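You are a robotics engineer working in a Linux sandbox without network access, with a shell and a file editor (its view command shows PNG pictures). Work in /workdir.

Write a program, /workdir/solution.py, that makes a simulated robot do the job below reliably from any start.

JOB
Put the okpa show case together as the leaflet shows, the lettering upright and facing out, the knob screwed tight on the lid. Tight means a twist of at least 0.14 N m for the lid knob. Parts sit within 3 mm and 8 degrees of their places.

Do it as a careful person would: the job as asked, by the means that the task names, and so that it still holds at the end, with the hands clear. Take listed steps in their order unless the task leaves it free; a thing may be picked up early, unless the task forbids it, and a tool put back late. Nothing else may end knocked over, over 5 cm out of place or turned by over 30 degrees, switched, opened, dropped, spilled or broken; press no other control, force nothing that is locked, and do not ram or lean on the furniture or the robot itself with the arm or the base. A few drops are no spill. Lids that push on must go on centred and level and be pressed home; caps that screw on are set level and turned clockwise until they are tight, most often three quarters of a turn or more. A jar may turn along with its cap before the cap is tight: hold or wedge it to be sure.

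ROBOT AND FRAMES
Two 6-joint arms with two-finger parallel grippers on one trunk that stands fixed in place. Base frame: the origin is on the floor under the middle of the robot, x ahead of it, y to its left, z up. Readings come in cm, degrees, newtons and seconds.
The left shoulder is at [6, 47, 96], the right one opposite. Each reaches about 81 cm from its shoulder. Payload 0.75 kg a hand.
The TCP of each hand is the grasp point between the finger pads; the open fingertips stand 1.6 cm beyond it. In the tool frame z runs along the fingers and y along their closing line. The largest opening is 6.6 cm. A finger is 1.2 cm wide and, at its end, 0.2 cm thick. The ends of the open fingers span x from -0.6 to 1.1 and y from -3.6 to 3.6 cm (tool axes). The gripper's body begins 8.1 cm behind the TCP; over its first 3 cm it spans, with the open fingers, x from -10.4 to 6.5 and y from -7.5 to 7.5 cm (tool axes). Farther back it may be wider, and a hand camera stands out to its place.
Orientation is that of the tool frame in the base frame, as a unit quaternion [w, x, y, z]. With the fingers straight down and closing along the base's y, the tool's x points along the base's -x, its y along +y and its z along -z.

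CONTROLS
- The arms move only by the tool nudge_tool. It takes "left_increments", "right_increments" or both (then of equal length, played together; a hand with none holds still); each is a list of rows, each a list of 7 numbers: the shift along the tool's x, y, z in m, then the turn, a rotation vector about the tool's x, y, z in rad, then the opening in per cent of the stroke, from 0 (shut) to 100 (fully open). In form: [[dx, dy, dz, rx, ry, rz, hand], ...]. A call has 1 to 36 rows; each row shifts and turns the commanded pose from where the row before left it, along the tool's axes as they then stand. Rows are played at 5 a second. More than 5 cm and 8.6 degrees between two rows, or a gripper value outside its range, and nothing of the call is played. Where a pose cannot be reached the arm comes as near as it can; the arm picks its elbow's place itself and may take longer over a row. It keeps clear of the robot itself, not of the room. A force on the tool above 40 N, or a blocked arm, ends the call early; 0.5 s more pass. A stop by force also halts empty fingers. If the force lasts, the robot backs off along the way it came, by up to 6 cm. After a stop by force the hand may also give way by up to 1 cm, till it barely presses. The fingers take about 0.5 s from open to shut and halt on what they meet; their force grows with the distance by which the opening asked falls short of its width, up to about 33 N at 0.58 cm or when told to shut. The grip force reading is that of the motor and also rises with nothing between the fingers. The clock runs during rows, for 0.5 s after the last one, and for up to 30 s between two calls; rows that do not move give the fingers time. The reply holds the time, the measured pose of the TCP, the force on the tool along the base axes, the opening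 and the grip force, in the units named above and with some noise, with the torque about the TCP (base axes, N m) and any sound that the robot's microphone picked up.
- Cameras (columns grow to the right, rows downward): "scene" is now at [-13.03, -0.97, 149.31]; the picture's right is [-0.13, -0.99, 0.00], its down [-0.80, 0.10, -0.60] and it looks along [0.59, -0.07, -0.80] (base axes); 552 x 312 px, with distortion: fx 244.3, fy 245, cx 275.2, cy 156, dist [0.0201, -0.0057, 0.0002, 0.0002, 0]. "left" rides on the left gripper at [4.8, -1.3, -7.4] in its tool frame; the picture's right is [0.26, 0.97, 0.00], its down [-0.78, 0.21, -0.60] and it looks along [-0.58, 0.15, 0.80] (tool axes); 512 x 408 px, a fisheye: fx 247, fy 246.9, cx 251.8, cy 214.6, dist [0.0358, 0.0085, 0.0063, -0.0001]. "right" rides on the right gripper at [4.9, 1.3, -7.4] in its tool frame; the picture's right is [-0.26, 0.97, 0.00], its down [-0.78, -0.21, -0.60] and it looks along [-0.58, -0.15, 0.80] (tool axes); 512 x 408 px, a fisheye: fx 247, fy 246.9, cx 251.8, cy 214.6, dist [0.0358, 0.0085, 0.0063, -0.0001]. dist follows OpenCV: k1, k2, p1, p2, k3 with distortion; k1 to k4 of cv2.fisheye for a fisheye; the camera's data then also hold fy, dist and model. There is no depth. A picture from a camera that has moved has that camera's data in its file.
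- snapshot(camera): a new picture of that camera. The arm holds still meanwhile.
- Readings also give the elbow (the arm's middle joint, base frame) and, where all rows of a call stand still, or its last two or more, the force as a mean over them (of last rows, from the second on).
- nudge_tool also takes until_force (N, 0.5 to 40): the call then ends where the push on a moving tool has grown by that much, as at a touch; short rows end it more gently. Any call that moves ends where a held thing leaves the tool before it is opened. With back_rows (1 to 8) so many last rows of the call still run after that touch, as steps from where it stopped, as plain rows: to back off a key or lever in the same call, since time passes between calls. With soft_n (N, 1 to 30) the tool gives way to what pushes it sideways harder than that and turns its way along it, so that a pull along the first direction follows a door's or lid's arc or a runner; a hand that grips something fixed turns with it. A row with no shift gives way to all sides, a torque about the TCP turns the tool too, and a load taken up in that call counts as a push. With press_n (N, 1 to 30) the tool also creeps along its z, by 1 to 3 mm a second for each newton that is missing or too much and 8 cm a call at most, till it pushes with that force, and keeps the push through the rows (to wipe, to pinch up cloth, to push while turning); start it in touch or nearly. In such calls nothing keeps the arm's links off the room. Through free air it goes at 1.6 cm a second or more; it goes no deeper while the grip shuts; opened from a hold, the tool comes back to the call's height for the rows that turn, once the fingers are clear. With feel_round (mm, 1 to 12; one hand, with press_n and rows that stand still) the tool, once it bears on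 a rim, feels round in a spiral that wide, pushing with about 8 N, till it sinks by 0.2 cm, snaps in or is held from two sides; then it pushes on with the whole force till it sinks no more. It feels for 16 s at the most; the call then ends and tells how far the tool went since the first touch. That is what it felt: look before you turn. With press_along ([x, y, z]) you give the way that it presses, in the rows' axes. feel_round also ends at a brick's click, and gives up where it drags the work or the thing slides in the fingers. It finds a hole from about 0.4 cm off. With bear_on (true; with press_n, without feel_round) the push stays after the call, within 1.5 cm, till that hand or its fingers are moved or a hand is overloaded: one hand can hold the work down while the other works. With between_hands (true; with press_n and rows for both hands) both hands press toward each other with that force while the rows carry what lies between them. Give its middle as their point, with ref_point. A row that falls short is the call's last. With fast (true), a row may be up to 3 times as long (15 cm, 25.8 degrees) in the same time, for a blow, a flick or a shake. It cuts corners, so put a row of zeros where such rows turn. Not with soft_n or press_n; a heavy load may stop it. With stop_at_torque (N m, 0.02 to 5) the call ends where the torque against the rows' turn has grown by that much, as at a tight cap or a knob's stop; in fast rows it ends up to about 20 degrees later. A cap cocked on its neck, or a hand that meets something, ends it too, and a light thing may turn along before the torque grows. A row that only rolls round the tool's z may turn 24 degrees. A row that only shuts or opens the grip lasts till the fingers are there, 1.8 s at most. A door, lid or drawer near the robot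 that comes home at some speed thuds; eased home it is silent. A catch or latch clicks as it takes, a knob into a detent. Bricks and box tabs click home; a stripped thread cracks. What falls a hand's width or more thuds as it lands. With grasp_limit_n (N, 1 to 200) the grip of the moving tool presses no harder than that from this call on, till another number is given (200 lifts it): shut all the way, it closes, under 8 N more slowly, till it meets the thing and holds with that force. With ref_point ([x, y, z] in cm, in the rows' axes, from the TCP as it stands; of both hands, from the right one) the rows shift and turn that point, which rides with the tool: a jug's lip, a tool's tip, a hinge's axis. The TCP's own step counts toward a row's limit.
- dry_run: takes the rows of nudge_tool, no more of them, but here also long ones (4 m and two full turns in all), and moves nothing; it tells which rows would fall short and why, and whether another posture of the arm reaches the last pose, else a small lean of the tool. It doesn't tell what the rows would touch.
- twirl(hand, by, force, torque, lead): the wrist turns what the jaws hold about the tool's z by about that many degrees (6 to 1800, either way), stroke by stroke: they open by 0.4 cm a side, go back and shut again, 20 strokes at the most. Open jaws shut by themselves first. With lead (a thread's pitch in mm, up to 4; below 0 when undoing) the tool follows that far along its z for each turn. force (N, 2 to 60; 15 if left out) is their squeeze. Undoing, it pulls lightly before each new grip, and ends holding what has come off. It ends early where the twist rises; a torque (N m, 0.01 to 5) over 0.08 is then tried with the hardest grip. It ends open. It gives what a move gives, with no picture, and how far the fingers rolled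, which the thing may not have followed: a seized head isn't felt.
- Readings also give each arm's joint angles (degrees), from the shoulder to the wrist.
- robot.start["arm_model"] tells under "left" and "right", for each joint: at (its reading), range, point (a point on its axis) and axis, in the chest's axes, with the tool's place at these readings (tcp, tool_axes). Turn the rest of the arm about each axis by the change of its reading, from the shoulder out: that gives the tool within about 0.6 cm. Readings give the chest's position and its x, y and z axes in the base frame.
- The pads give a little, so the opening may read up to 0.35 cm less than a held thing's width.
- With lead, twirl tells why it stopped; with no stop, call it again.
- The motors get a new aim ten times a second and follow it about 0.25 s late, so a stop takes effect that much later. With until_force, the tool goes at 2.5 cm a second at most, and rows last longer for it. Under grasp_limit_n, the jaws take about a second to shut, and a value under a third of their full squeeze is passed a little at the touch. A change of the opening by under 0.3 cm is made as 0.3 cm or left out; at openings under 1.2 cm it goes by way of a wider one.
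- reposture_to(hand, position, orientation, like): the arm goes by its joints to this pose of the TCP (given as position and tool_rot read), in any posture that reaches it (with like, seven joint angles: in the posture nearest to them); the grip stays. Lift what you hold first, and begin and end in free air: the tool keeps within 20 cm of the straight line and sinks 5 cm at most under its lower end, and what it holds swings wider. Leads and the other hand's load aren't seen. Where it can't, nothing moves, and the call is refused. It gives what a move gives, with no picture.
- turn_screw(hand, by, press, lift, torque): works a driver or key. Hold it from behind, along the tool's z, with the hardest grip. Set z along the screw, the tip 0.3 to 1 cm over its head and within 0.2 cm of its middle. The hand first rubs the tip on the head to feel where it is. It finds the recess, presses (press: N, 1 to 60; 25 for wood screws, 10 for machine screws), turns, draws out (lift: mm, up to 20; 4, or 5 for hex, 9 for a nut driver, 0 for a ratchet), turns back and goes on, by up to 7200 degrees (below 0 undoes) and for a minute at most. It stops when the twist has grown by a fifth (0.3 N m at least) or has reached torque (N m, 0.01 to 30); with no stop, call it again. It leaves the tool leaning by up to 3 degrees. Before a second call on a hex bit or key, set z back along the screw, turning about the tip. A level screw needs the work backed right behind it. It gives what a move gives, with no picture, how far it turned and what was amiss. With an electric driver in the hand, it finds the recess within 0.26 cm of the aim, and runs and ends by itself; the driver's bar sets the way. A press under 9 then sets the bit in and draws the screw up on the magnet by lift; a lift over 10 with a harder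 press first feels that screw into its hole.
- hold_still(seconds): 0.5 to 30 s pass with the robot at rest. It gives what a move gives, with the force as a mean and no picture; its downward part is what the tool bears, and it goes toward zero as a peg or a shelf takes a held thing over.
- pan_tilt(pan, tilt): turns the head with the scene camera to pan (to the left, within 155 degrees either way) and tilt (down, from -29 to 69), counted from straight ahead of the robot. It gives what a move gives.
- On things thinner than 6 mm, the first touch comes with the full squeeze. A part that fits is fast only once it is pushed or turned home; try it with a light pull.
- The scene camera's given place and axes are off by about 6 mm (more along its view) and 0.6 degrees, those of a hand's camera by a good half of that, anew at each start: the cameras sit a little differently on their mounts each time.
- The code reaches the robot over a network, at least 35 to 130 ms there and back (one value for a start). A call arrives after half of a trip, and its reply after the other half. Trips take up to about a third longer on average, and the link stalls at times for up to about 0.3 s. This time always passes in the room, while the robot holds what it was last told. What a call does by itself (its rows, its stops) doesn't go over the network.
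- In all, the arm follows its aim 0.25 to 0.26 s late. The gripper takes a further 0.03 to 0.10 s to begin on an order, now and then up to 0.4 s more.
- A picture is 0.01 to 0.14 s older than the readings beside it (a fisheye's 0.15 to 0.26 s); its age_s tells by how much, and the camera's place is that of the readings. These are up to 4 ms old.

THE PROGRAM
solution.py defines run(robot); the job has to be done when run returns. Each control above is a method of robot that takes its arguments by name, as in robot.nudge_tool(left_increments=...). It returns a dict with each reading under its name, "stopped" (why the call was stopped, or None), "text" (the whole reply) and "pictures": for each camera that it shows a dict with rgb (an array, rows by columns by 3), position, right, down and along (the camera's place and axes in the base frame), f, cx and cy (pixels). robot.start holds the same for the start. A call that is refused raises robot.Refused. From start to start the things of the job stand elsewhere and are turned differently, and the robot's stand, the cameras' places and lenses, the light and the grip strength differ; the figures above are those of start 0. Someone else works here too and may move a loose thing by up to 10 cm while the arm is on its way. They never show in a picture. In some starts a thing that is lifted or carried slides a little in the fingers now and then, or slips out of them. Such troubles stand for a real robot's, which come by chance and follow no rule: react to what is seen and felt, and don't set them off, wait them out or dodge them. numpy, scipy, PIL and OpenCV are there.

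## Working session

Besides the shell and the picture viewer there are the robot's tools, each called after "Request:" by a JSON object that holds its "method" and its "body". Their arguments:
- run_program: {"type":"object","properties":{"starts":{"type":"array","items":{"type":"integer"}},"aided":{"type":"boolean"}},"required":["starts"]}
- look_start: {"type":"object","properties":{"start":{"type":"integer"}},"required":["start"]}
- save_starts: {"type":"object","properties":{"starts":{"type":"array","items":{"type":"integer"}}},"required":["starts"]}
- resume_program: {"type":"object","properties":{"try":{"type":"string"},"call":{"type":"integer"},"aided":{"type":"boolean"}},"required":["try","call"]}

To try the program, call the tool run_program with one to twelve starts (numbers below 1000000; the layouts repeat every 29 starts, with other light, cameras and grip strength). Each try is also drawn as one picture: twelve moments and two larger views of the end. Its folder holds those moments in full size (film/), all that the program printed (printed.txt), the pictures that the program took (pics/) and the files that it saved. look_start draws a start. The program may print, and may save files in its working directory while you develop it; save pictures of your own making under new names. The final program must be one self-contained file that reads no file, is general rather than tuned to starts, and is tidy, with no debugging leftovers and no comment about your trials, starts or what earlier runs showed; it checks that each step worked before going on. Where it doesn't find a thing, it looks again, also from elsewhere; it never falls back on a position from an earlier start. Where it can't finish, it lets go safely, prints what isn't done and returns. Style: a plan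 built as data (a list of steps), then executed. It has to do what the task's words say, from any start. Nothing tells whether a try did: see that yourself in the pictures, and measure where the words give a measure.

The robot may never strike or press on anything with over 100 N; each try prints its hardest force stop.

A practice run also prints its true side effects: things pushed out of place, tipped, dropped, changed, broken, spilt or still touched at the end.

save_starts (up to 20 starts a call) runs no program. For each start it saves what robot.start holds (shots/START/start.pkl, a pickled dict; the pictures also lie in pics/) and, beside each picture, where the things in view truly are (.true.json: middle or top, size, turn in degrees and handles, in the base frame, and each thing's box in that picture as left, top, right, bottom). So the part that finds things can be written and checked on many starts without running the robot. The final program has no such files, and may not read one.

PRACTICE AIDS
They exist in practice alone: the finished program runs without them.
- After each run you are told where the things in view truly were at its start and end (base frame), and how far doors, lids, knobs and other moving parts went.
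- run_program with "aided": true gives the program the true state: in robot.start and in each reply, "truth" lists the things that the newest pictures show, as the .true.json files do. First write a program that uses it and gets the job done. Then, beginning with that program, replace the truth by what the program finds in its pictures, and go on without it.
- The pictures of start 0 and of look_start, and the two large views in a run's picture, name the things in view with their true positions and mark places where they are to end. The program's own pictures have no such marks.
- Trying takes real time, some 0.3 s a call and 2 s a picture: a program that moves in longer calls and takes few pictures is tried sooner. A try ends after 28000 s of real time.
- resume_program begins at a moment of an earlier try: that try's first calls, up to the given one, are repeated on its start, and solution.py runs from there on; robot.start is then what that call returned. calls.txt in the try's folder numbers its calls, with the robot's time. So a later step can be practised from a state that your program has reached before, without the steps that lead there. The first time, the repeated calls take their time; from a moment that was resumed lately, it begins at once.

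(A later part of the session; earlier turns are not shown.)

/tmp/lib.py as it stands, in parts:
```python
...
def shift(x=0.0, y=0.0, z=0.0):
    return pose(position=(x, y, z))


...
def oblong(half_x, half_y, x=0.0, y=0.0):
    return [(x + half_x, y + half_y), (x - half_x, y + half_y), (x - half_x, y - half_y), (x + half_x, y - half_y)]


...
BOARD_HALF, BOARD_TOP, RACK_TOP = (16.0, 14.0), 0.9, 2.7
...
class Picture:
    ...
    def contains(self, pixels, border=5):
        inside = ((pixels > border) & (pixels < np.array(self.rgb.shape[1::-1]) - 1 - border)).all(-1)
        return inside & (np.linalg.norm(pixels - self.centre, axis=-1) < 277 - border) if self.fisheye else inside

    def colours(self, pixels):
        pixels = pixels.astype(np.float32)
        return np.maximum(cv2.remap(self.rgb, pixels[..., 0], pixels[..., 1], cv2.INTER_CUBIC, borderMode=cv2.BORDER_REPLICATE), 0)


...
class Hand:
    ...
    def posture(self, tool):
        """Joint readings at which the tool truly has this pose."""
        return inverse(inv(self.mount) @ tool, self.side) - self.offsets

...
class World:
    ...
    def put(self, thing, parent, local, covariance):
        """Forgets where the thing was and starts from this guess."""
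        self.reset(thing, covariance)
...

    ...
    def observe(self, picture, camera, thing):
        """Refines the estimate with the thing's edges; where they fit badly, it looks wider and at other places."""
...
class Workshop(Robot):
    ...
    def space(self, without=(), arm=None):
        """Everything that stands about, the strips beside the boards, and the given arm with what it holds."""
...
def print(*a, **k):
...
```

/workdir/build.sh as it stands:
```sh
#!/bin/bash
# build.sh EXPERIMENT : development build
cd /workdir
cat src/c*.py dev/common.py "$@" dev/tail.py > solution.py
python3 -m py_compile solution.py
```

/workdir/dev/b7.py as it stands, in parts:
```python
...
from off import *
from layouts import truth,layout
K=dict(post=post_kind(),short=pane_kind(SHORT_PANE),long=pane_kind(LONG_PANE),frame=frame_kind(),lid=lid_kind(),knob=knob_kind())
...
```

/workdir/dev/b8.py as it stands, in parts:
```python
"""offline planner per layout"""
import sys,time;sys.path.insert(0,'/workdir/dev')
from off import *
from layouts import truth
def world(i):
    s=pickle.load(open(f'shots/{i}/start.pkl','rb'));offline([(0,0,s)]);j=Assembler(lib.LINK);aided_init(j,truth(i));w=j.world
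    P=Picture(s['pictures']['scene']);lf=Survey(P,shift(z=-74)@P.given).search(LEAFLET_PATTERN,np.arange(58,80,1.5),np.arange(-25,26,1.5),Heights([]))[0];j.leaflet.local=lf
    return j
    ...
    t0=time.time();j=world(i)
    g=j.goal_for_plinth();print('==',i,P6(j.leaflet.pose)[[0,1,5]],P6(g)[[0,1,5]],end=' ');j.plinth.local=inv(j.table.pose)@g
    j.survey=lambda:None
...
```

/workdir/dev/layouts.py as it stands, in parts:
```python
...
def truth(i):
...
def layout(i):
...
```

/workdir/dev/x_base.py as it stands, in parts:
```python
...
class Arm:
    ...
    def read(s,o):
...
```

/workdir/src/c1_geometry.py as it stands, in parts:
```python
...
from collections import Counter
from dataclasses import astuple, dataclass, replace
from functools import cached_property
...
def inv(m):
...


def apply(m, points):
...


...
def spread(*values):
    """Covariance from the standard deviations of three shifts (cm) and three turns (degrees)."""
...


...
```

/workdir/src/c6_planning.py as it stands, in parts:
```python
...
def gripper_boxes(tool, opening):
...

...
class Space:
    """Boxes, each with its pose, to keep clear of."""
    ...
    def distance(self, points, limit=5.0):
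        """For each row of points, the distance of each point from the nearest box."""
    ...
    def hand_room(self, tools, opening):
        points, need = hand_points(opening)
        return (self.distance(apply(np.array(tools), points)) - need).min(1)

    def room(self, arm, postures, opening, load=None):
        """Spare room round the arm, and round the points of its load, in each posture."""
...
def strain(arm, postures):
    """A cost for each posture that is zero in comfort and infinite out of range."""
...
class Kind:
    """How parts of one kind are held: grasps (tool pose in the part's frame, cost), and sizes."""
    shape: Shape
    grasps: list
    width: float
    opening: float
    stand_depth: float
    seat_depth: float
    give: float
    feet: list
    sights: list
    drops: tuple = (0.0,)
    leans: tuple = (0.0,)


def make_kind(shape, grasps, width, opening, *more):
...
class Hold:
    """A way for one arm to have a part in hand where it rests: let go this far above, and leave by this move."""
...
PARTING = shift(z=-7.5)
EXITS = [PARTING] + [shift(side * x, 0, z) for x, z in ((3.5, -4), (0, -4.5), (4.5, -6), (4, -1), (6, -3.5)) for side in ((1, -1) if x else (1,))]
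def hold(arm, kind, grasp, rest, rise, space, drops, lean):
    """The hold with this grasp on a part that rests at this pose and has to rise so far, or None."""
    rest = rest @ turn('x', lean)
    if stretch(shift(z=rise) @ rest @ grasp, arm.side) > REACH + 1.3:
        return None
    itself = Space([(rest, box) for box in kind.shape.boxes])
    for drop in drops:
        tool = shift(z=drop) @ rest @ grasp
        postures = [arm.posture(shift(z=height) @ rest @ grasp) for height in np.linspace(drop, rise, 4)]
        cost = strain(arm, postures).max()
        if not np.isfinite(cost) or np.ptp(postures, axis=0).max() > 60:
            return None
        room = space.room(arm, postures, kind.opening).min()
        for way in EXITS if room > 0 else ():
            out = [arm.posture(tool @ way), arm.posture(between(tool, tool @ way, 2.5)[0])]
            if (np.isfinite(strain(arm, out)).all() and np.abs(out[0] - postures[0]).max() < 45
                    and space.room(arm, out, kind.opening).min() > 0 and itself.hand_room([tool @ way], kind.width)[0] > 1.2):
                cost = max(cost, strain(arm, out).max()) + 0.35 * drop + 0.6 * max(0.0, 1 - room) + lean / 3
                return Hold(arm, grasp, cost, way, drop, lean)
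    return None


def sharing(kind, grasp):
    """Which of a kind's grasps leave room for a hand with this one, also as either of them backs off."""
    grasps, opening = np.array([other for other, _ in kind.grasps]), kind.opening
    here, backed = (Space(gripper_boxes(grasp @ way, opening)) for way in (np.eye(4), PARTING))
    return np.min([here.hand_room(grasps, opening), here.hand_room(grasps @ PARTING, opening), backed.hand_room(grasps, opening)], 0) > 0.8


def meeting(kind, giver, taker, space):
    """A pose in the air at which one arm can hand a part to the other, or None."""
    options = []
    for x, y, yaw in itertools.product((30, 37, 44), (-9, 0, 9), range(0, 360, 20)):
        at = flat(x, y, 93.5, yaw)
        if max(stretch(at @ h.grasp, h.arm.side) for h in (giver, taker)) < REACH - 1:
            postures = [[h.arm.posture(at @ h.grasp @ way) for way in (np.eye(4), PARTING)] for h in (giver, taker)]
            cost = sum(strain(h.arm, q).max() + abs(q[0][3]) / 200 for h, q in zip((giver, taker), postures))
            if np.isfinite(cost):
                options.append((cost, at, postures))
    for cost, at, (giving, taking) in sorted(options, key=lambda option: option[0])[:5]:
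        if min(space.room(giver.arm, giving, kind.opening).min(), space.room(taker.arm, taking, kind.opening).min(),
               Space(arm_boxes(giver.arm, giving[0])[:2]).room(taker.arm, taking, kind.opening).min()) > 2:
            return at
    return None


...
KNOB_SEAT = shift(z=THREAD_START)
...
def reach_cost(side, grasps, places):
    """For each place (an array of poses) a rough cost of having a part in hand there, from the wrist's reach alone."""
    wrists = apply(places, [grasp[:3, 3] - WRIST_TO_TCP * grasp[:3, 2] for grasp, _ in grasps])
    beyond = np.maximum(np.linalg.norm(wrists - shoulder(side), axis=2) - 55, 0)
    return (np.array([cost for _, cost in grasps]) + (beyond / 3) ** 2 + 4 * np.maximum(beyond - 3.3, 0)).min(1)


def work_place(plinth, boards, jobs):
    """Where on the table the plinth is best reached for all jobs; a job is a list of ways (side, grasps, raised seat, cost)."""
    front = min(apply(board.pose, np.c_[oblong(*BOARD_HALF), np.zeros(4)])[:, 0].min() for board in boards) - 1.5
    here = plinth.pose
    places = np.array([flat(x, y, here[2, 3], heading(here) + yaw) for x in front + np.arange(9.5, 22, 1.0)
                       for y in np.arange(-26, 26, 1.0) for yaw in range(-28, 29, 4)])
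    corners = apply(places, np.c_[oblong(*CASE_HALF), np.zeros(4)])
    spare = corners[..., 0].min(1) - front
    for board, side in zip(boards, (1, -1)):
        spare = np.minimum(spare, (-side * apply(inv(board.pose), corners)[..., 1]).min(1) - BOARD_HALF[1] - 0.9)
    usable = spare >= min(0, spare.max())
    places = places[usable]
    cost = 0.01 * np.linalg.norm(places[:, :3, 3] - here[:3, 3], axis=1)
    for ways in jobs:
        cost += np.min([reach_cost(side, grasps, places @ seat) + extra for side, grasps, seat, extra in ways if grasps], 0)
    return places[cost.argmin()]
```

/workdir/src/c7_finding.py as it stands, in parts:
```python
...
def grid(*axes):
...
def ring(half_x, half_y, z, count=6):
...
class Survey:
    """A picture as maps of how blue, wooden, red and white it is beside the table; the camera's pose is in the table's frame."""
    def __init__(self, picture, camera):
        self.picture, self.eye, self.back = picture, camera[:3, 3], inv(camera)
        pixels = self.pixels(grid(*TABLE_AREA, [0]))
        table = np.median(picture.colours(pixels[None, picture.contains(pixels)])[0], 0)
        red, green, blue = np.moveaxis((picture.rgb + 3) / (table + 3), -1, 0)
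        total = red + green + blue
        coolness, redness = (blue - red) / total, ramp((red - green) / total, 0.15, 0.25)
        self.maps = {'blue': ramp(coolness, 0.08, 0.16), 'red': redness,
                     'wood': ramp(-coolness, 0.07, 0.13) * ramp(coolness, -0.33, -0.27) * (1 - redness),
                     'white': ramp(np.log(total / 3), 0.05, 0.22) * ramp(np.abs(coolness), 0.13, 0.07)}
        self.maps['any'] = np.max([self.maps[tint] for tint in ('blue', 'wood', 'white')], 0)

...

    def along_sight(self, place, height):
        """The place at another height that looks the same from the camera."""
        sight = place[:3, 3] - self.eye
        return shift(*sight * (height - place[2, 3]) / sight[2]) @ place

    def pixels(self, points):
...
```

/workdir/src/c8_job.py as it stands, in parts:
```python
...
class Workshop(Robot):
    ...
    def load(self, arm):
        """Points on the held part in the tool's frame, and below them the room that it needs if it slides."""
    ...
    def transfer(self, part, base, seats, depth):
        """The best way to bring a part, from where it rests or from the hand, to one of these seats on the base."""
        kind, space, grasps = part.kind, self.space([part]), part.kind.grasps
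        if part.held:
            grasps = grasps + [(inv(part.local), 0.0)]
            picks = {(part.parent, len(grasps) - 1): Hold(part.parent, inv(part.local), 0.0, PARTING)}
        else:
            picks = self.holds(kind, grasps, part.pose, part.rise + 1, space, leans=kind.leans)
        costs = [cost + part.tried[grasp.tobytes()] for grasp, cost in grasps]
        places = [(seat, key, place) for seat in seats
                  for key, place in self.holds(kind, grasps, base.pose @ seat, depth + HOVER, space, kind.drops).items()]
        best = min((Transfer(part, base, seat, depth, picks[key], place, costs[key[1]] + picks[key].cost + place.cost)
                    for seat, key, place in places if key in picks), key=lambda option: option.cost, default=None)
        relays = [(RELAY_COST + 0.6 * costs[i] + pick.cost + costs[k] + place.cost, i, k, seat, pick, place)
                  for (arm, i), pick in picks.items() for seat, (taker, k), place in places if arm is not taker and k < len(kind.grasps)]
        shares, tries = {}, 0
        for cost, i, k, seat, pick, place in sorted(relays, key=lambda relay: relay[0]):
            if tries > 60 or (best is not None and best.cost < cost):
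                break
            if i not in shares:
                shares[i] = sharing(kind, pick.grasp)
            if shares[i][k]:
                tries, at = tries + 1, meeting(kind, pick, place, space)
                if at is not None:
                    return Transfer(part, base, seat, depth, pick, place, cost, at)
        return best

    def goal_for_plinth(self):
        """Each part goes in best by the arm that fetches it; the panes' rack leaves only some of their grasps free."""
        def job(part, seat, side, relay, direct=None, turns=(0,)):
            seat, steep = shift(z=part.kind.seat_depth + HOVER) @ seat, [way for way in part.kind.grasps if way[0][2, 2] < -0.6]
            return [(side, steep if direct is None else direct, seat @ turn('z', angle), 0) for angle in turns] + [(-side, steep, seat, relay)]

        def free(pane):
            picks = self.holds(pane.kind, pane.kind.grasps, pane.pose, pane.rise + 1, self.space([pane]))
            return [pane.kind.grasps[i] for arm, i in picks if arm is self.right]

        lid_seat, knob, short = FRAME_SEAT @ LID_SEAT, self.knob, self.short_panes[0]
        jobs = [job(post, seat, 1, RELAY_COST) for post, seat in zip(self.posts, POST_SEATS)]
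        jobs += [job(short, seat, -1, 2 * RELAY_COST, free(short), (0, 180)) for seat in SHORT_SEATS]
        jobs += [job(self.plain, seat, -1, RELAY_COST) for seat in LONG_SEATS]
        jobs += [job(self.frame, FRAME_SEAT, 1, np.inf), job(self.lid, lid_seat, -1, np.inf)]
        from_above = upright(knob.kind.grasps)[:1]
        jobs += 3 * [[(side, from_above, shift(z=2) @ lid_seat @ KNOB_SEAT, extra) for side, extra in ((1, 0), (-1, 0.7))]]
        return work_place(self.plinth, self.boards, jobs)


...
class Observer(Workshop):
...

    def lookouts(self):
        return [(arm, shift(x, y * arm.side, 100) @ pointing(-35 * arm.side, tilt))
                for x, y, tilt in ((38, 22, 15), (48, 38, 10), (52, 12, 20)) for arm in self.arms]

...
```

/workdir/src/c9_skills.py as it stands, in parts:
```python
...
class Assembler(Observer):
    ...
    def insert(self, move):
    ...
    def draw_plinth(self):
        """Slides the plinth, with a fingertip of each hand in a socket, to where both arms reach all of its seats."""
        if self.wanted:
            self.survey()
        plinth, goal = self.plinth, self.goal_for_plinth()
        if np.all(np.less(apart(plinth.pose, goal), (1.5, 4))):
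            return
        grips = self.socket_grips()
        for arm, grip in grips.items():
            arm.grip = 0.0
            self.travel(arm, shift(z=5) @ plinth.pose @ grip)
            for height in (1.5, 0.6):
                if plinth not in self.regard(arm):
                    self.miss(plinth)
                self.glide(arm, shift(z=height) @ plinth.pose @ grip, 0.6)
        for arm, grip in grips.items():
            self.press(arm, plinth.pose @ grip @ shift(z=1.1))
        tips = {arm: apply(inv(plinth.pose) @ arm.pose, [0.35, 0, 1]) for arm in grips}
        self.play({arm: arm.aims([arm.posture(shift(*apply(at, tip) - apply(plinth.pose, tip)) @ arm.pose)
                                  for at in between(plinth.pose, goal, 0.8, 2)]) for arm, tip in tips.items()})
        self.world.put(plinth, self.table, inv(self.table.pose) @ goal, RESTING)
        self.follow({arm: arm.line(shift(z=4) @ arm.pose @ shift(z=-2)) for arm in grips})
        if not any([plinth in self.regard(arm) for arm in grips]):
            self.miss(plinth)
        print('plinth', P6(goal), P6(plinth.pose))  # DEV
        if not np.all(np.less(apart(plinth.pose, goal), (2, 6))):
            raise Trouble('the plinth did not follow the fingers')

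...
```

View /workdir/pics/a.png

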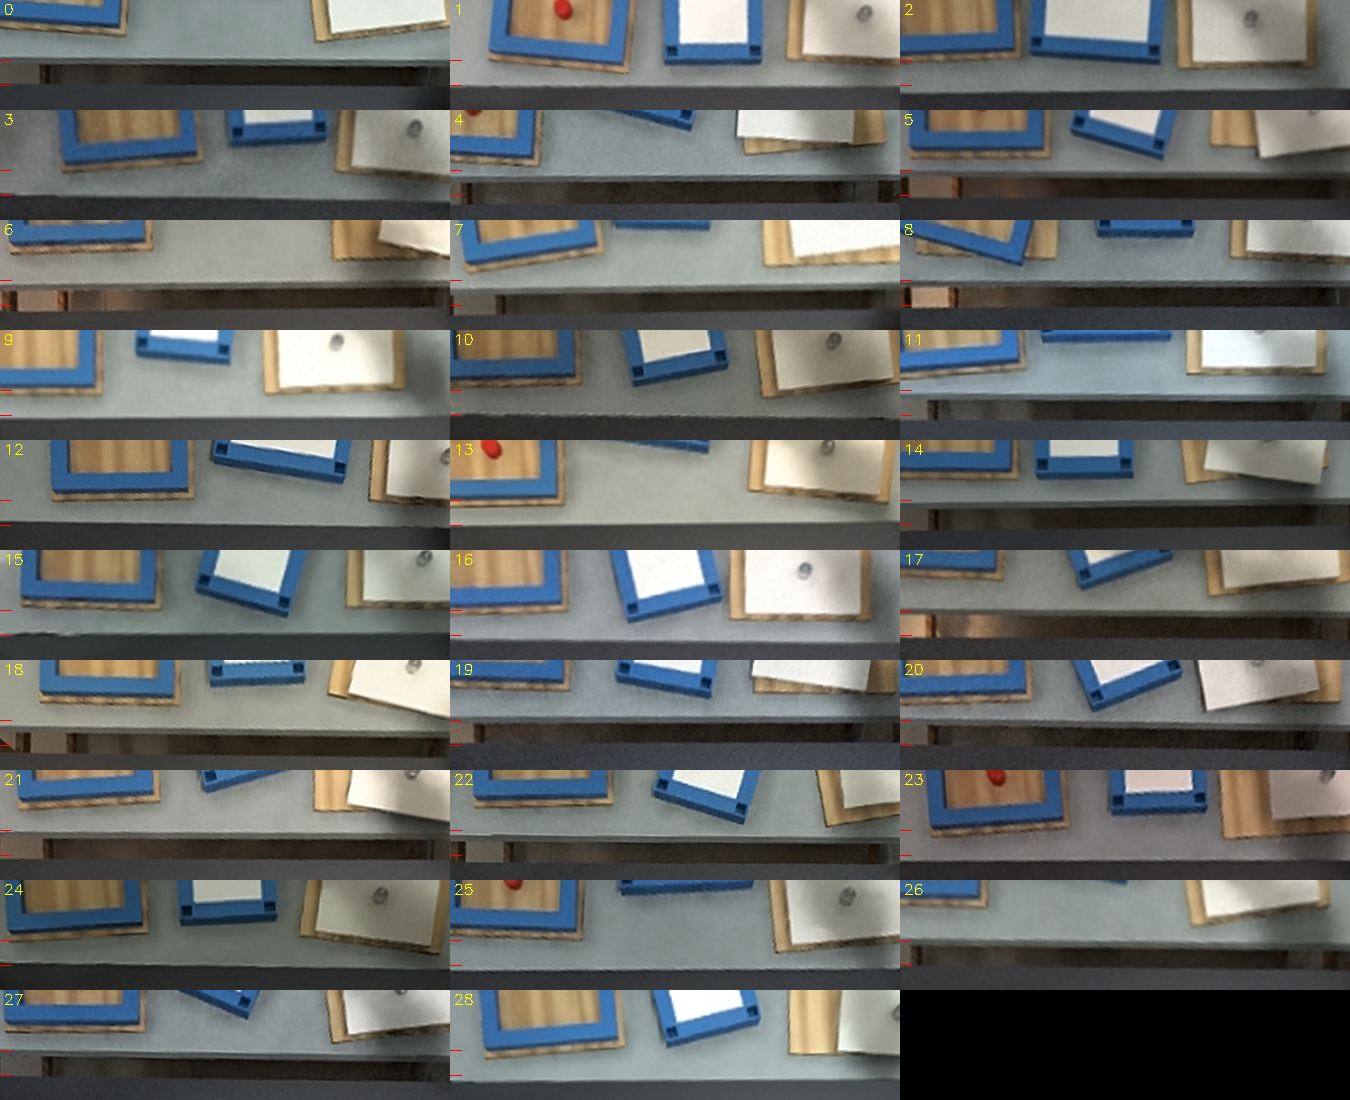

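```bash
cd /workdir && export OMP_NUM_THREADS=1 && python3 - <<'EOF'
p='src/c6_planning.py';s=open(p).read()
s=s.replace('''def work_place(plinth, boards, jobs):''','''def work_place(plinth, boards, front, jobs):''')
s=s.replace('''    front = min(apply(board.pose, np.c_[oblong(*BOARD_HALF), np.zeros(4)])[:, 0].min() for board in boards) - 1.5
''','')
s=s.replace("for x in front + np.arange(9.5, 22, 1.0)\n                       for y in np.arange(-26, 26, 1.0)","for x in front + np.arange(9.6, 22, 0.5)\n                       for y in np.arange(-26, 26, 1.0)")
s=s.replace("(beyond / 3) ** 2 + 4 * np.maximum(beyond - 3.3, 0))","(beyond / 3) ** 2 + 4 * np.maximum(beyond - 3, 0) ** 2)")
old=s[s.index("def sharing(kind, grasp):"):s.index("def meeting(")]
new='''def sharing(kind, grasp):
    """Which of a kind's grasps leave room for a hand with this one, also as either of them backs off."""
    if grasp.tobytes() not in kind.shares:
        grasps, free = np.array([other for other, _ in kind.grasps]), np.ones(len(kind.grasps), bool)
        for own, others in ((grasp, grasps), (grasp, grasps @ PARTING), (grasp @ PARTING, grasps)):
            free[free] = Space(gripper_boxes(own, kind.opening)).hand_room(others[free], kind.opening) > 0.8
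        kind.shares[grasp.tobytes()] = free
    return kind.shares[grasp.tobytes()]


'''
s=s.replace(old,new)
s=s.replace("    leans: tuple = (0.0,)\n","    leans: tuple = (0.0,)\n    shares: dict = field(default_factory=dict)\n")
s=s.replace("return (self.distance(apply(np.array(tools), points)) - need).min(1)","return (self.distance(apply(np.reshape(tools, (-1, 4, 4)), points)) - need).min(1)")
open(p,'w').write(s)
p='src/c1_geometry.py';s=open(p).read()
s=s.replace("from dataclasses import astuple, dataclass, replace","from dataclasses import astuple, dataclass, field, replace")
open(p,'w').write(s)
p='src/c7_finding.py';s=open(p).read()
s=s.replace("table = np.median(picture.colours(pixels[None, picture.contains(pixels)])[0], 0)\n        red, green, blue = np.moveaxis((picture.rgb + 3) / (table + 3), -1, 0)",
"self.table = np.median(picture.colours(pixels[None, picture.contains(pixels)])[0], 0)\n        red, green, blue = np.moveaxis((picture.rgb + 3) / (self.table + 3), -1, 0)")
s=s.replace('''    def along_sight(self''','''    def front_edge(self, start):
        """Going toward the robot from this x, where the table's top gives way to the dark below it."""
        xs, ys = start - np.arange(0, 7, 0.2), np.arange(-24, 25, 2)
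        light = self.picture.colours(self.pixels(grid(xs, ys, [0])).reshape(len(xs), len(ys), 2)).sum(2)
        return xs[np.argmax(np.percentile(light, 75, axis=1) < 0.72 * self.table.sum())]

    def along_sight(self''')
open(p,'w').write(s)
p='src/c8_job.py';s=open(p).read()
s=s.replace("    def goal_for_plinth(self):","    def goal_for_plinth(self, front):")
s=s.replace("job(self.lid, lid_seat, -1, np.inf)]","job(self.lid, lid_seat, -1, np.inf),\n                 job(knob, lid_seat @ KNOB_SEAT, 1, np.inf)]")
s=s.replace("work_place(self.plinth, self.boards, jobs)","work_place(self.plinth, self.boards, front, jobs)")
s=s.replace('''        shares, tries = {}, 0
''','''        tries = 0
''').replace('''            if i not in shares:
                shares[i] = sharing(kind, pick.grasp)
            if shares[i][k]:
''','''            if sharing(kind, pick.grasp)[k]:
''').replace("for cost, i, k, seat, pick, place in sorted(relays","for cost, k, seat, pick, place in sorted(relays").replace("costs[k] + place.cost, i, k, seat, pick, place)","costs[k] + place.cost, k, seat, pick, place)")
s=s.replace('''    def lookouts(self):''','''    def table_front(self):
        corners = [apply(board.pose, ring(*BOARD_HALF, 0, 1)) for board in self.boards]
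        return Survey(self.earlier, inv(self.table.pose) @ self.scene_camera.pose).front_edge(np.min(corners, (0, 1))[0] - 0.5) + 0.5

    def lookouts(self):''')
open(p,'w').write(s)
p='src/c9_skills.py';s=open(p).read()
s=s.replace("self.goal_for_plinth()","self.goal_for_plinth(self.table_front())")
open(p,'w').write(s)
p='dev/b8.py';s=open(p).read()
s=s.replace("g=j.goal_for_plinth()","g=j.goal_for_plinth(layout(i)['edge']-.7+.7*(layout(i)['edge']<25))").replace("import truth","import truth,layout")
open(p,'w').write(s)
EOF
cat > dev/i2.py <<'EOF'
import sys;sys.path.insert(0,'/workdir/dev')
from b8 import *
for i in range(29):
    j=world(i);s=pickle.load(open(f'shots/{i}/start.pkl','rb'));j.earlier=Picture(s['pictures']['scene']);j.world.put(j.scene_camera,None,j.earlier.given,spread(.6,.6,.9,.6,.6,.6))
    for t in (j.plinth,*j.boards,j.frame,j.lid,j.plinth): j.world.observe(j.earlier,j.scene_camera,t)
    print(i,layout(i)['edge'],round(j.table_front(),1),end=' | ')
EOF
python3 dev/i2.py; echo; (python3 dev/b8.py 21 8 18 22 19 17 26 14 27 7 6 20 11 5 4 > /tmp/p1.txt 2>&1 &) ; sleep 2; (python3 dev/b8.py 0 1 2 3 9 10 12 13 15 16 23 24 25 28 > /tmp/p2.txt 2>&1 &) ; sleep 440; cat /tmp/p1.txt /tmp/p2.txt
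```

```text
0 28 27.7 | 1 23 22.7 | 2 23 22.6 | 3 23 22.6 | 4 28 27.6 | 5 28 27.1 | 6 28 27.6 | 7 28 27.5 | 8 28 27.5 | 9 23 22.6 | 10 23 22.6 | 11 28 27.5 | 12 23 22.8 | 13 23 22.5 | 14 28 27.6 | 15 23 22.6 | 16 23 22.6 | 17 28 27.5 | 18 28 27.6 | 19 28 26.8 | 20 28 27.5 | 21 28 26.8 | 22 28 27.6 | 23 23 22.6 | 24 23 22.8 | 25 23 22.8 | 26 28 27.4 | 27 28 27.5 | 28 23 22.6 | 
== 21 [68.5  8.3  4.1] [  40.4   -7.  -180. ] p6.0R p1.0 p1.2 p0.2 s3.2! s0.6 p1.3 l0.0 t0.9 l0.1 k1.0 screw {'l': 99.0, 'r': 1.5}  t 34
== 8 [69.7  5.5 -3.5] [ 40.4  -9.  180. ] p5.6R p2.1 p1.9 p0.1 s2.4! s0.6 p0.7 l0.0 t1.1 l0.0 k6.9 screw {'l': 99.0, 'r': 0.1}  t 35
== 18 [ 66.8 -14.    0. ] [ 40.9  -9.  179. ] p5.4R p1.7 p2.0 p0.1 s2.4! s0.6 p0.8 l0.0 t1.1 l0.0 k1.4 screw {'l': 99.0, 'r': 0.1}  t 33
== 22 [ 71.2 -20.5   1.1] [ 40.9  -9.  179. ] p5.5R p1.9 p2.0 p0.1 s2.4! s0.6 p1.6 l0.0 t1.1 l0.0 k1.4 screw {'l': 99.0, 'r': 0.1}  t 32
== 19 [76.   3.3 -9.1] [  40.9    9.  -178. ] p1.8 p0.1 p0.0 p0.1 s5.4R s1.7 p4.4R l1.4 t0.5 l0.7 k1.3 screw {'l': 0.1, 'r': 99.0}  t 43
== 17 [74.5  0.5 20. ] [41.4 10.   7. ] p1.2 p0.1 p0.3 p0.0 s5.4R s2.1! p5.4R l1.3 t0.5 l1.0 k1.7 screw {'l': 0.1, 'r': 99.0}  t 42
== 26 [73.  15.7 -8. ] [ 37.4   7.  -91. ] p1.1 p0.1 p0.2 p0.0 s5.4R s1.4 p4.9 l0.6 t0.5 l0.5 k0.4 screw {'l': 0.0, 'r': 99.0}  t 42
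== 14 [70.8 10.5  5.9] [40.4 10.   0. ] p0.8 p0.2 p0.0 p0.1 s5.4R s2.2! p5.5R l1.4 t0.5 l1.0 k0.4 screw {'l': 0.0, 'r': 99.0}  t 37
== 27 [ 72.5 -11.7  11.1] [40.9 -6.  -3. ] p7.3R p1.1 p1.0 p0.0 s3.2! s0.6 p2.8 l0.0 t0.9 l0.1 k1.0 screw {'l': 99.0, 'r': 0.0}  t 34
== 7 [70.5  0.3 -7.9] [ 40.9  -6.  178. ] p6.1R p1.1 p1.1 p0.0 s3.5! s0.6 p1.6 l0.0 t0.9 l0.1 k1.0 screw {'l': 99.0, 'r': 0.0}  t 35
== 6 [ 76.   -1.5 -24.4] [ 37.4  -7.  -91. ] p5.3R p2.2 p0.7 p0.1 s5.4R s0.6 p0.5 l0.0 t0.9 l0.0 k1.0 screw {'l': 99.0, 'r': 0.0}  t 45
== 0 [ 73.8   3.2 -12. ] [ 37.4   4.  -89. ] p1.7 p0.4 p0.0 p0.0 s5.4R s0.7 p3.2 l0.2 t0.5 l0.2 k0.5 screw {'l': 3.4, 'r': 99.0}  t 43
== 1 [67.7 -2.3 16.8] [  36.1   -7.  -180. ] p5.4R p0.9 p0.8 p0.0 s1.6 s0.6 p0.7 l0.0 t0.6 l0.0 k0.9 screw {'l': 99.0, 'r': 0.0}  t 39
== 2 [61.5  4.8  0.6] [33.1  4.  89. ] p0.6 p0.1 p0.0 p0.0 s5.4R s0.6 p1.2 l0.1 t0.5 l0.2 k0.4 screw {'l': 0.0, 'r': 99.0}  t 45
== 3 [ 67.2 -14.5  -0.9] [  36.1   -7.  -180. ] p5.1R p0.9 p0.4 p0.2 s1.6 s0.6 p0.7 l0.0 t0.6 l0.0 k1.0 screw {'l': 99.0, 'r': 0.0}  t 39
== 9 [63.8 21.7 -1.2] [  38.1    8.  -166. ] p0.4 p0.0 p0.0 p0.0 s5.4R s1.1 p4.4R l0.7 t0.5 l0.6 k0.4 screw {'l': 0.0, 'r': 99.0}  t 47
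== 10 [65.7  5.2 -3.5] [  36.6    7.  -177. ] p0.6 p0.0 p0.0 p0.0 s5.4R s1.0 p4.4R l0.3 t0.5 l0.4 k0.4 screw {'l': 0.0, 'r': 99.0}  t 50
== 12 [65.3 -2.4  2.7] [ 32.6  -9.  -90. ] p4.9R p1.8 p0.0 p0.1 s1.7 s0.6 p0.0 l0.0 t0.9 l0.0 k0.7 screw {'l': 99.0, 'r': 0.0}  t 41
== 13 [68.7 12.   2.1] [33.1  4.  89. ] p0.6 p0.1 p0.0 p0.0 s5.4R s0.6 p1.2 l0.1 t0.5 l0.2 k0.4 screw {'l': 0.0, 'r': 99.0}  t 50
== 15 [66.8 -5.7  9.1] [36.1 -7.   0. ] p5.7R p0.9 p0.8 p0.0 s1.6 s0.6 p0.7 l0.0 t0.6 l0.0 k1.2 screw {'l': 99.0, 'r': 0.0}  t 39
== 16 [67.  16.7 -4.7] [38.1  7.  14. ] p0.6 p0.0 p0.0 p0.0 s5.4R s0.9 p4.4R l0.6 t0.5 l0.6 k0.5 screw {'l': 0.1, 'r': 99.0}  t 43
```

```bash
cd /workdir && export OMP_NUM_THREADS=1 && sleep 100; tail -n +12 /tmp/p1.txt;  tail -n +11 /tmp/p2.txt; python3 - <<'EOF'
p='src/c6_planning.py';s=open(p).read()
old=s[s.index("        room = space.room(arm, postures, kind.opening).min()\n"):s.index("def sharing(")]
new='''        room, best, least = space.room(arm, postures, kind.opening).min(), None, np.inf
        for way in EXITS if room > 0 else ():
            out = [arm.posture(tool @ shift(*share * way[:3, 3])) for share in (1, 0.35)]
            effort = max(cost, strain(arm, out).max())
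            if (effort < least - 0.3 and np.abs(out[0] - postures[0]).max() < 45 and space.room(arm, out, kind.opening).min() > 0
                    and itself.hand_room([tool @ way], kind.width)[0] > 1.2):
                best, least = way, effort
                if least < cost + 0.5:
                    break
        if best is not None:
            return Hold(arm, grasp, least + 0.35 * drop + 0.6 * max(0.0, 1 - room) + lean / 3, best, drop, lean)
    return None


'''
s=s.replace(old,new);open(p,'w').write(s)
EOF
python3 dev/b8.py 8 0; ./build.sh
```

```text
== 20 [69.5 10.2 -6.5] [40.9  6.   2. ] p2.2 p0.1 p0.0 p0.1 s6.0R s1.4 p4.5R l0.7 t0.5 l0.6 k0.5 screw {'l': 0.0, 'r': 99.0}  t 38
== 11 [68.  5.  0.] [ 37.4   5.  -89. ] p1.1 p0.3 p0.0 p0.1 s5.4R s0.6 p2.3 l0.3 t0.5 l0.3 k0.5 screw {'l': 0.8, 'r': 99.0}  t 37
== 5 [ 71.1  -3.7 -12.3] [40.4  5.   0. ] p2.4 p0.1 p0.0 p0.1 s6.1R s1.1 p4.4R l0.4 t0.5 l0.4 k0.5 screw {'l': 0.0, 'r': 99.0}  t 37
== 23 [65.5 -9.5 -5. ] [  36.6   -7.  -178. ] p5.8R p0.9 p0.3 p0.1 s1.8 s0.6 p0.7 l0.0 t0.6 l0.0 k1.0 screw {'l': 99.0, 'r': 0.0}  t 35
== 24 [66.  -4.   5.6] [  36.1    5.  -180. ] p0.8 p0.1 p0.0 p0.0 s5.4R s0.9 p4.4R l0.1 t0.5 l0.2 k0.5 screw {'l': 0.1, 'r': 99.0}  t 43
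== 25 [65.5  8.   8.5] [ 33.1   2.  -91. ] p1.1 p0.3 p0.0 p0.0 s5.4R s0.6 p0.9 l0.1 t0.5 l0.1 k0.5 screw {'l': 0.9, 'r': 1.5}  t 44
== 8 [69.7  5.5 -3.5] [ 40.4  -9.  180. ] p5.6R p2.1 p1.9 p0.1 s2.4! s0.6 p0.7 l0.0 t1.0 l0.0 k6.9 screw {'l': 99.0, 'r': 0.1}  t 26
== 0 [ 73.8   3.2 -12. ] [ 37.4   4.  -89. ] p1.3 p0.4 p0.1 p0.1 s5.4R s0.7 p3.2 l0.2 t0.5 l0.2 k0.5 screw {'l': 0.0, 'r': 99.0}  t 37
```

Request:
{"method": "run_program", "body": {"starts": [21,8,17,3], "aided": true}}

```text
start 21: the program ran to its end; ended at 215 s after 103 calls; force stops 0; side effects: none; picture: runs/013_start21/film.png
truly, at the start (base frame, cm): show case plinth middle [50.2, -1.8, 75.3], turned -164.0 degrees; corner post middle [60.2, 39.0, 82.6], turned 94.0 degrees; corner post middle [60.6, 33.0, 82.6], turned -86.0 degrees; corner post middle [60.9, 27.0, 82.6], turned -176.0 degrees; corner post middle [61.3, 21.0, 82.6], turned 4.0 degrees; top frame middle [42.9, 27.4, 75.8], turned -86.0 degrees; lettered pane middle [51.1, -31.7, 81.2], turned -90.0 degrees; short pane middle [54.8, -31.7, 81.2], turned -90.0 degrees; short pane middle [58.5, -31.7, 81.2], turned -90.0 degrees; long plain pane middle [62.2, -31.7, 81.2], turned -90.0 degrees; show case lid middle [37.8, -36.1, 76.8], turned 80.0 degrees; lid knob middle [42.9, 26.9, 76.1], turned 94.0 degrees; pane board middle [47.5, -31.7, 75.5], turned -90.0 degrees; post board middle [48.4, 27.7, 75.3], turned -86.0 degrees
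truly, at the end (base frame, cm): show case plinth middle [41.1, -6.2, 75.3], turned -176.0 degrees; corner post middle [60.2, 39.0, 82.6], turned 94.0 degrees; corner post middle [60.6, 33.0, 82.6], turned -86.0 degrees; corner post middle [53.2, -13.3, 82.3], turned 94.0 degrees; corner post middle [61.3, 21.0, 82.6], turned 4.0 degrees; top frame middle [42.9, 27.4, 75.8], turned -86.0 degrees; lettered pane middle [51.1, -31.7, 81.2], turned -90.0 degrees; short pane middle [54.8, -31.7, 81.2], turned -90.0 degrees; short pane middle [58.5, -31.7, 81.2], turned -90.0 degrees; long plain pane middle [62.2, -31.7, 81.2], turned -90.0 degrees; show case lid middle [37.8, -36.1, 76.8], turned 80.0 degrees; lid knob middle [42.9, 26.9, 76.1], turned 94.0 degrees; pane board middle [47.5, -31.7, 75.5], turned -90.0 degrees; show case leaflet middle [77.9, 9.4, 87.3], turned -87.0 degrees; post board middle [48.4, 27.7, 75.3], turned -86.0 degrees
33 draw the plinth within - the plinth is not where it was
103 NameError("name 'tr' is not defined")

start 8: the program ran to its end; ended at 136 s after 76 calls; force stops 0; side effects: none; picture: runs/013_start8/film.png
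truly, at the start (base frame, cm): show case plinth middle [49.1, -4.5, 75.3], turned 180.0 degrees; corner post middle [61.0, 36.7, 82.6], turned 88.0 degrees; corner post middle [60.7, 30.7, 82.6], turned -92.0 degrees; corner post middle [60.5, 24.7, 82.6], turned 178.0 degrees; corner post middle [60.2, 18.7, 82.6], turned -2.0 degrees; top frame middle [42.3, 30.1, 75.8], turned -105.0 degrees; lettered pane middle [50.7, -36.3, 81.2], turned -93.0 degrees; short pane middle [54.4, -36.5, 81.2], turned -93.0 degrees; short pane middle [58.1, -36.7, 81.2], turned -93.0 degrees; long plain pane middle [61.8, -36.9, 81.2], turned -93.0 degrees; show case lid middle [39.3, -35.7, 76.8], turned -93.0 degrees; lid knob middle [64.5, 12.6, 75.8], turned -129.0 degrees; pane board middle [47.1, -36.1, 75.5], turned -93.0 degrees; yellow t-shirt middle [65.0, 54.4, 77.5], its own corners (two of the hem, then the upper outer ends) [[64.5, 46.3, 74.2], [62.7, 53.9, 74.1], [74.8, 56.0, 74.1], [57.7, 48.3, 74.3]], the middle of its top edge [70.3, 63.6, 74.2], 17% lying open
truly, at the end (base frame, cm): show case plinth middle [35.2, -7.9, 75.3], turned 180.0 degrees; corner post middle [61.0, 36.7, 82.6], turned 88.0 degrees; corner post middle [60.7, 30.7, 82.6], turned -92.0 degrees; corner post middle [60.5, 24.7, 82.6], turned 178.0 degrees; corner post middle [46.7, -16.0, 82.3], turned 90.0 degrees; top frame middle [42.3, 30.1, 75.8], turned -105.0 degrees; lettered pane middle [50.7, -36.3, 81.2], turned -93.0 degrees; short pane middle [54.4, -36.5, 81.2], turned -93.0 degrees; short pane middle [58.1, -36.7, 81.2], turned -93.0 degrees; long plain pane middle [61.8, -36.9, 81.2], turned -93.0 degrees; show case lid middle [39.3, -35.7, 76.8], turned -93.0 degrees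; pane board middle [47.1, -36.1, 75.5], turned -93.0 degrees; show case leaflet middle [79.5, 4.6, 87.3], turned -93.0 degrees; post board middle [48.0, 26.7, 75.3], turned -92.0 degrees
76 NameError("name 'tr' is not defined")

start 17: the program ran to its end; ended at 99 s after 62 calls; force stops 0; side effects: none; picture: runs/013_start17/film.png
truly, at the start (base frame, cm): show case plinth middle [46.4, 4.5, 75.3], turned 19.0 degrees; corner post middle [62.3, 48.2, 82.6], turned 88.0 degrees; corner post middle [62.1, 42.2, 82.6], turned -92.0 degrees; corner post middle [61.9, 36.2, 82.6], turned 178.0 degrees; corner post middle [61.7, 30.2, 82.6], turned -2.0 degrees; top frame middle [44.0, 38.4, 75.8], turned -92.0 degrees; lettered pane middle [51.0, -27.7, 81.2], turned -84.0 degrees; short pane middle [54.7, -27.3, 81.2], turned -84.0 degrees; short pane middle [58.4, -26.9, 81.2], turned -84.0 degrees; long plain pane middle [62.0, -26.5, 81.2], turned -84.0 degrees; show case lid middle [39.7, -28.9, 76.8], turned -84.0 degrees; lid knob middle [60.6, 22.7, 75.7], turned 147.0 degrees; yellow t-shirt middle [65.0, 64.4, 77.5], its own corners (two of the hem, then the upper outer ends) [[64.5, 56.3, 74.2], [62.7, 63.9, 74.1], [74.8, 66.0, 74.1], [57.7, 58.3, 74.3]], the middle of its top edge [70.3, 73.6, 74.2], 17% lying open; pane board middle [47.4, -28.1, 75.5], turned -84.0 degrees; post board middle [49.5, 38.2, 75.3], turned -92.0 degrees
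truly, at the end (base frame, cm): show case plinth middle [38.0, 6.2, 75.3], turned 42.0 degrees; corner post middle [34.8, -7.4, 82.3], turned 42.0 degrees; corner post middle [62.1, 42.2, 82.6], turned -92.0 degrees; corner post middle [61.9, 36.2, 82.6], turned 178.0 degrees; corner post middle [61.7, 30.2, 82.6], turned -2.0 degrees; top frame middle [44.0, 38.4, 75.8], turned -92.0 degrees; lettered pane middle [51.0, -27.7, 81.2], turned -84.0 degrees; short pane middle [54.7, -27.3, 81.2], turned -84.0 degrees; short pane middle [58.4, -26.9, 81.2], turned -84.0 degrees; long plain pane middle [62.0, -26.5, 81.2], turned -84.0 degrees; show case lid middle [39.7, -28.9, 76.8], turned -84.0 degrees; lid knob middle [60.6, 22.7, 75.7], turned 147.0 degrees; pane board middle [47.4, -28.1, 75.5], turned -84.0 degrees
62 NameError("name 'tr' is not defined")

start 3: the program ran to its end; ended at 141 s after 79 calls; force stops 0; side effects: none; picture: runs/013_start3/film.png
truly, at the start (base frame, cm): show case plinth middle [45.9, -9.6, 75.3], turned -176.0 degrees; corner post middle [55.2, 31.3, 82.6], turned 95.0 degrees; corner post middle [55.8, 25.3, 82.6], turned -85.0 degrees; corner post middle [56.3, 19.3, 82.6], turned -175.0 degrees; corner post middle [56.9, 13.3, 82.6], turned 5.0 degrees; top frame middle [38.3, 19.1, 75.8], turned -85.0 degrees; lettered pane middle [46.2, -37.4, 81.2], turned -94.0 degrees; short pane middle [49.9, -37.6, 81.2], turned -94.0 degrees; short pane middle [53.6, -37.9, 81.2], turned -94.0 degrees; long plain pane middle [57.3, -38.2, 81.2], turned -94.0 degrees; show case lid middle [34.8, -36.5, 76.8], turned -94.0 degrees; lid knob middle [50.8, 32.5, 76.1], turned 2.0 degrees; post board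 middle [43.8, 19.6, 75.3], turned -85.0 degrees; pane board middle [42.6, -37.1, 75.5], turned -94.0 degrees
truly, at the end (base frame, cm): show case plinth middle [36.0, -7.2, 75.3], turned -180.0 degrees; corner post middle [55.2, 31.3, 82.6], turned 95.0 degrees; corner post middle [55.8, 25.3, 82.6], turned -85.0 degrees; corner post middle [56.3, 19.3, 82.6], turned -175.0 degrees; corner post middle [47.5, -15.2, 82.3], turned 90.0 degrees; top frame middle [38.3, 19.1, 75.8], turned -85.0 degrees; lettered pane middle [46.2, -37.4, 81.2], turned -94.0 degrees; short pane middle [49.9, -37.6, 81.2], turned -94.0 degrees; short pane middle [53.6, -37.9, 81.2], turned -94.0 degrees; long plain pane middle [57.3, -38.2, 81.2], turned -94.0 degrees; show case lid middle [34.8, -36.5, 76.8], turned -94.0 degrees; lid knob middle [50.8, 32.5, 76.1], turned 2.0 degrees; post board middle [43.8, 19.6, 75.3], turned -85.0 degrees; pane board middle [42.6, -37.1, 75.5], turned -94.0 degrees; show case leaflet middle [77.3, -14.7, 87.3], turned -90.0 degrees
79 NameError("name 'tr' is not defined")
```

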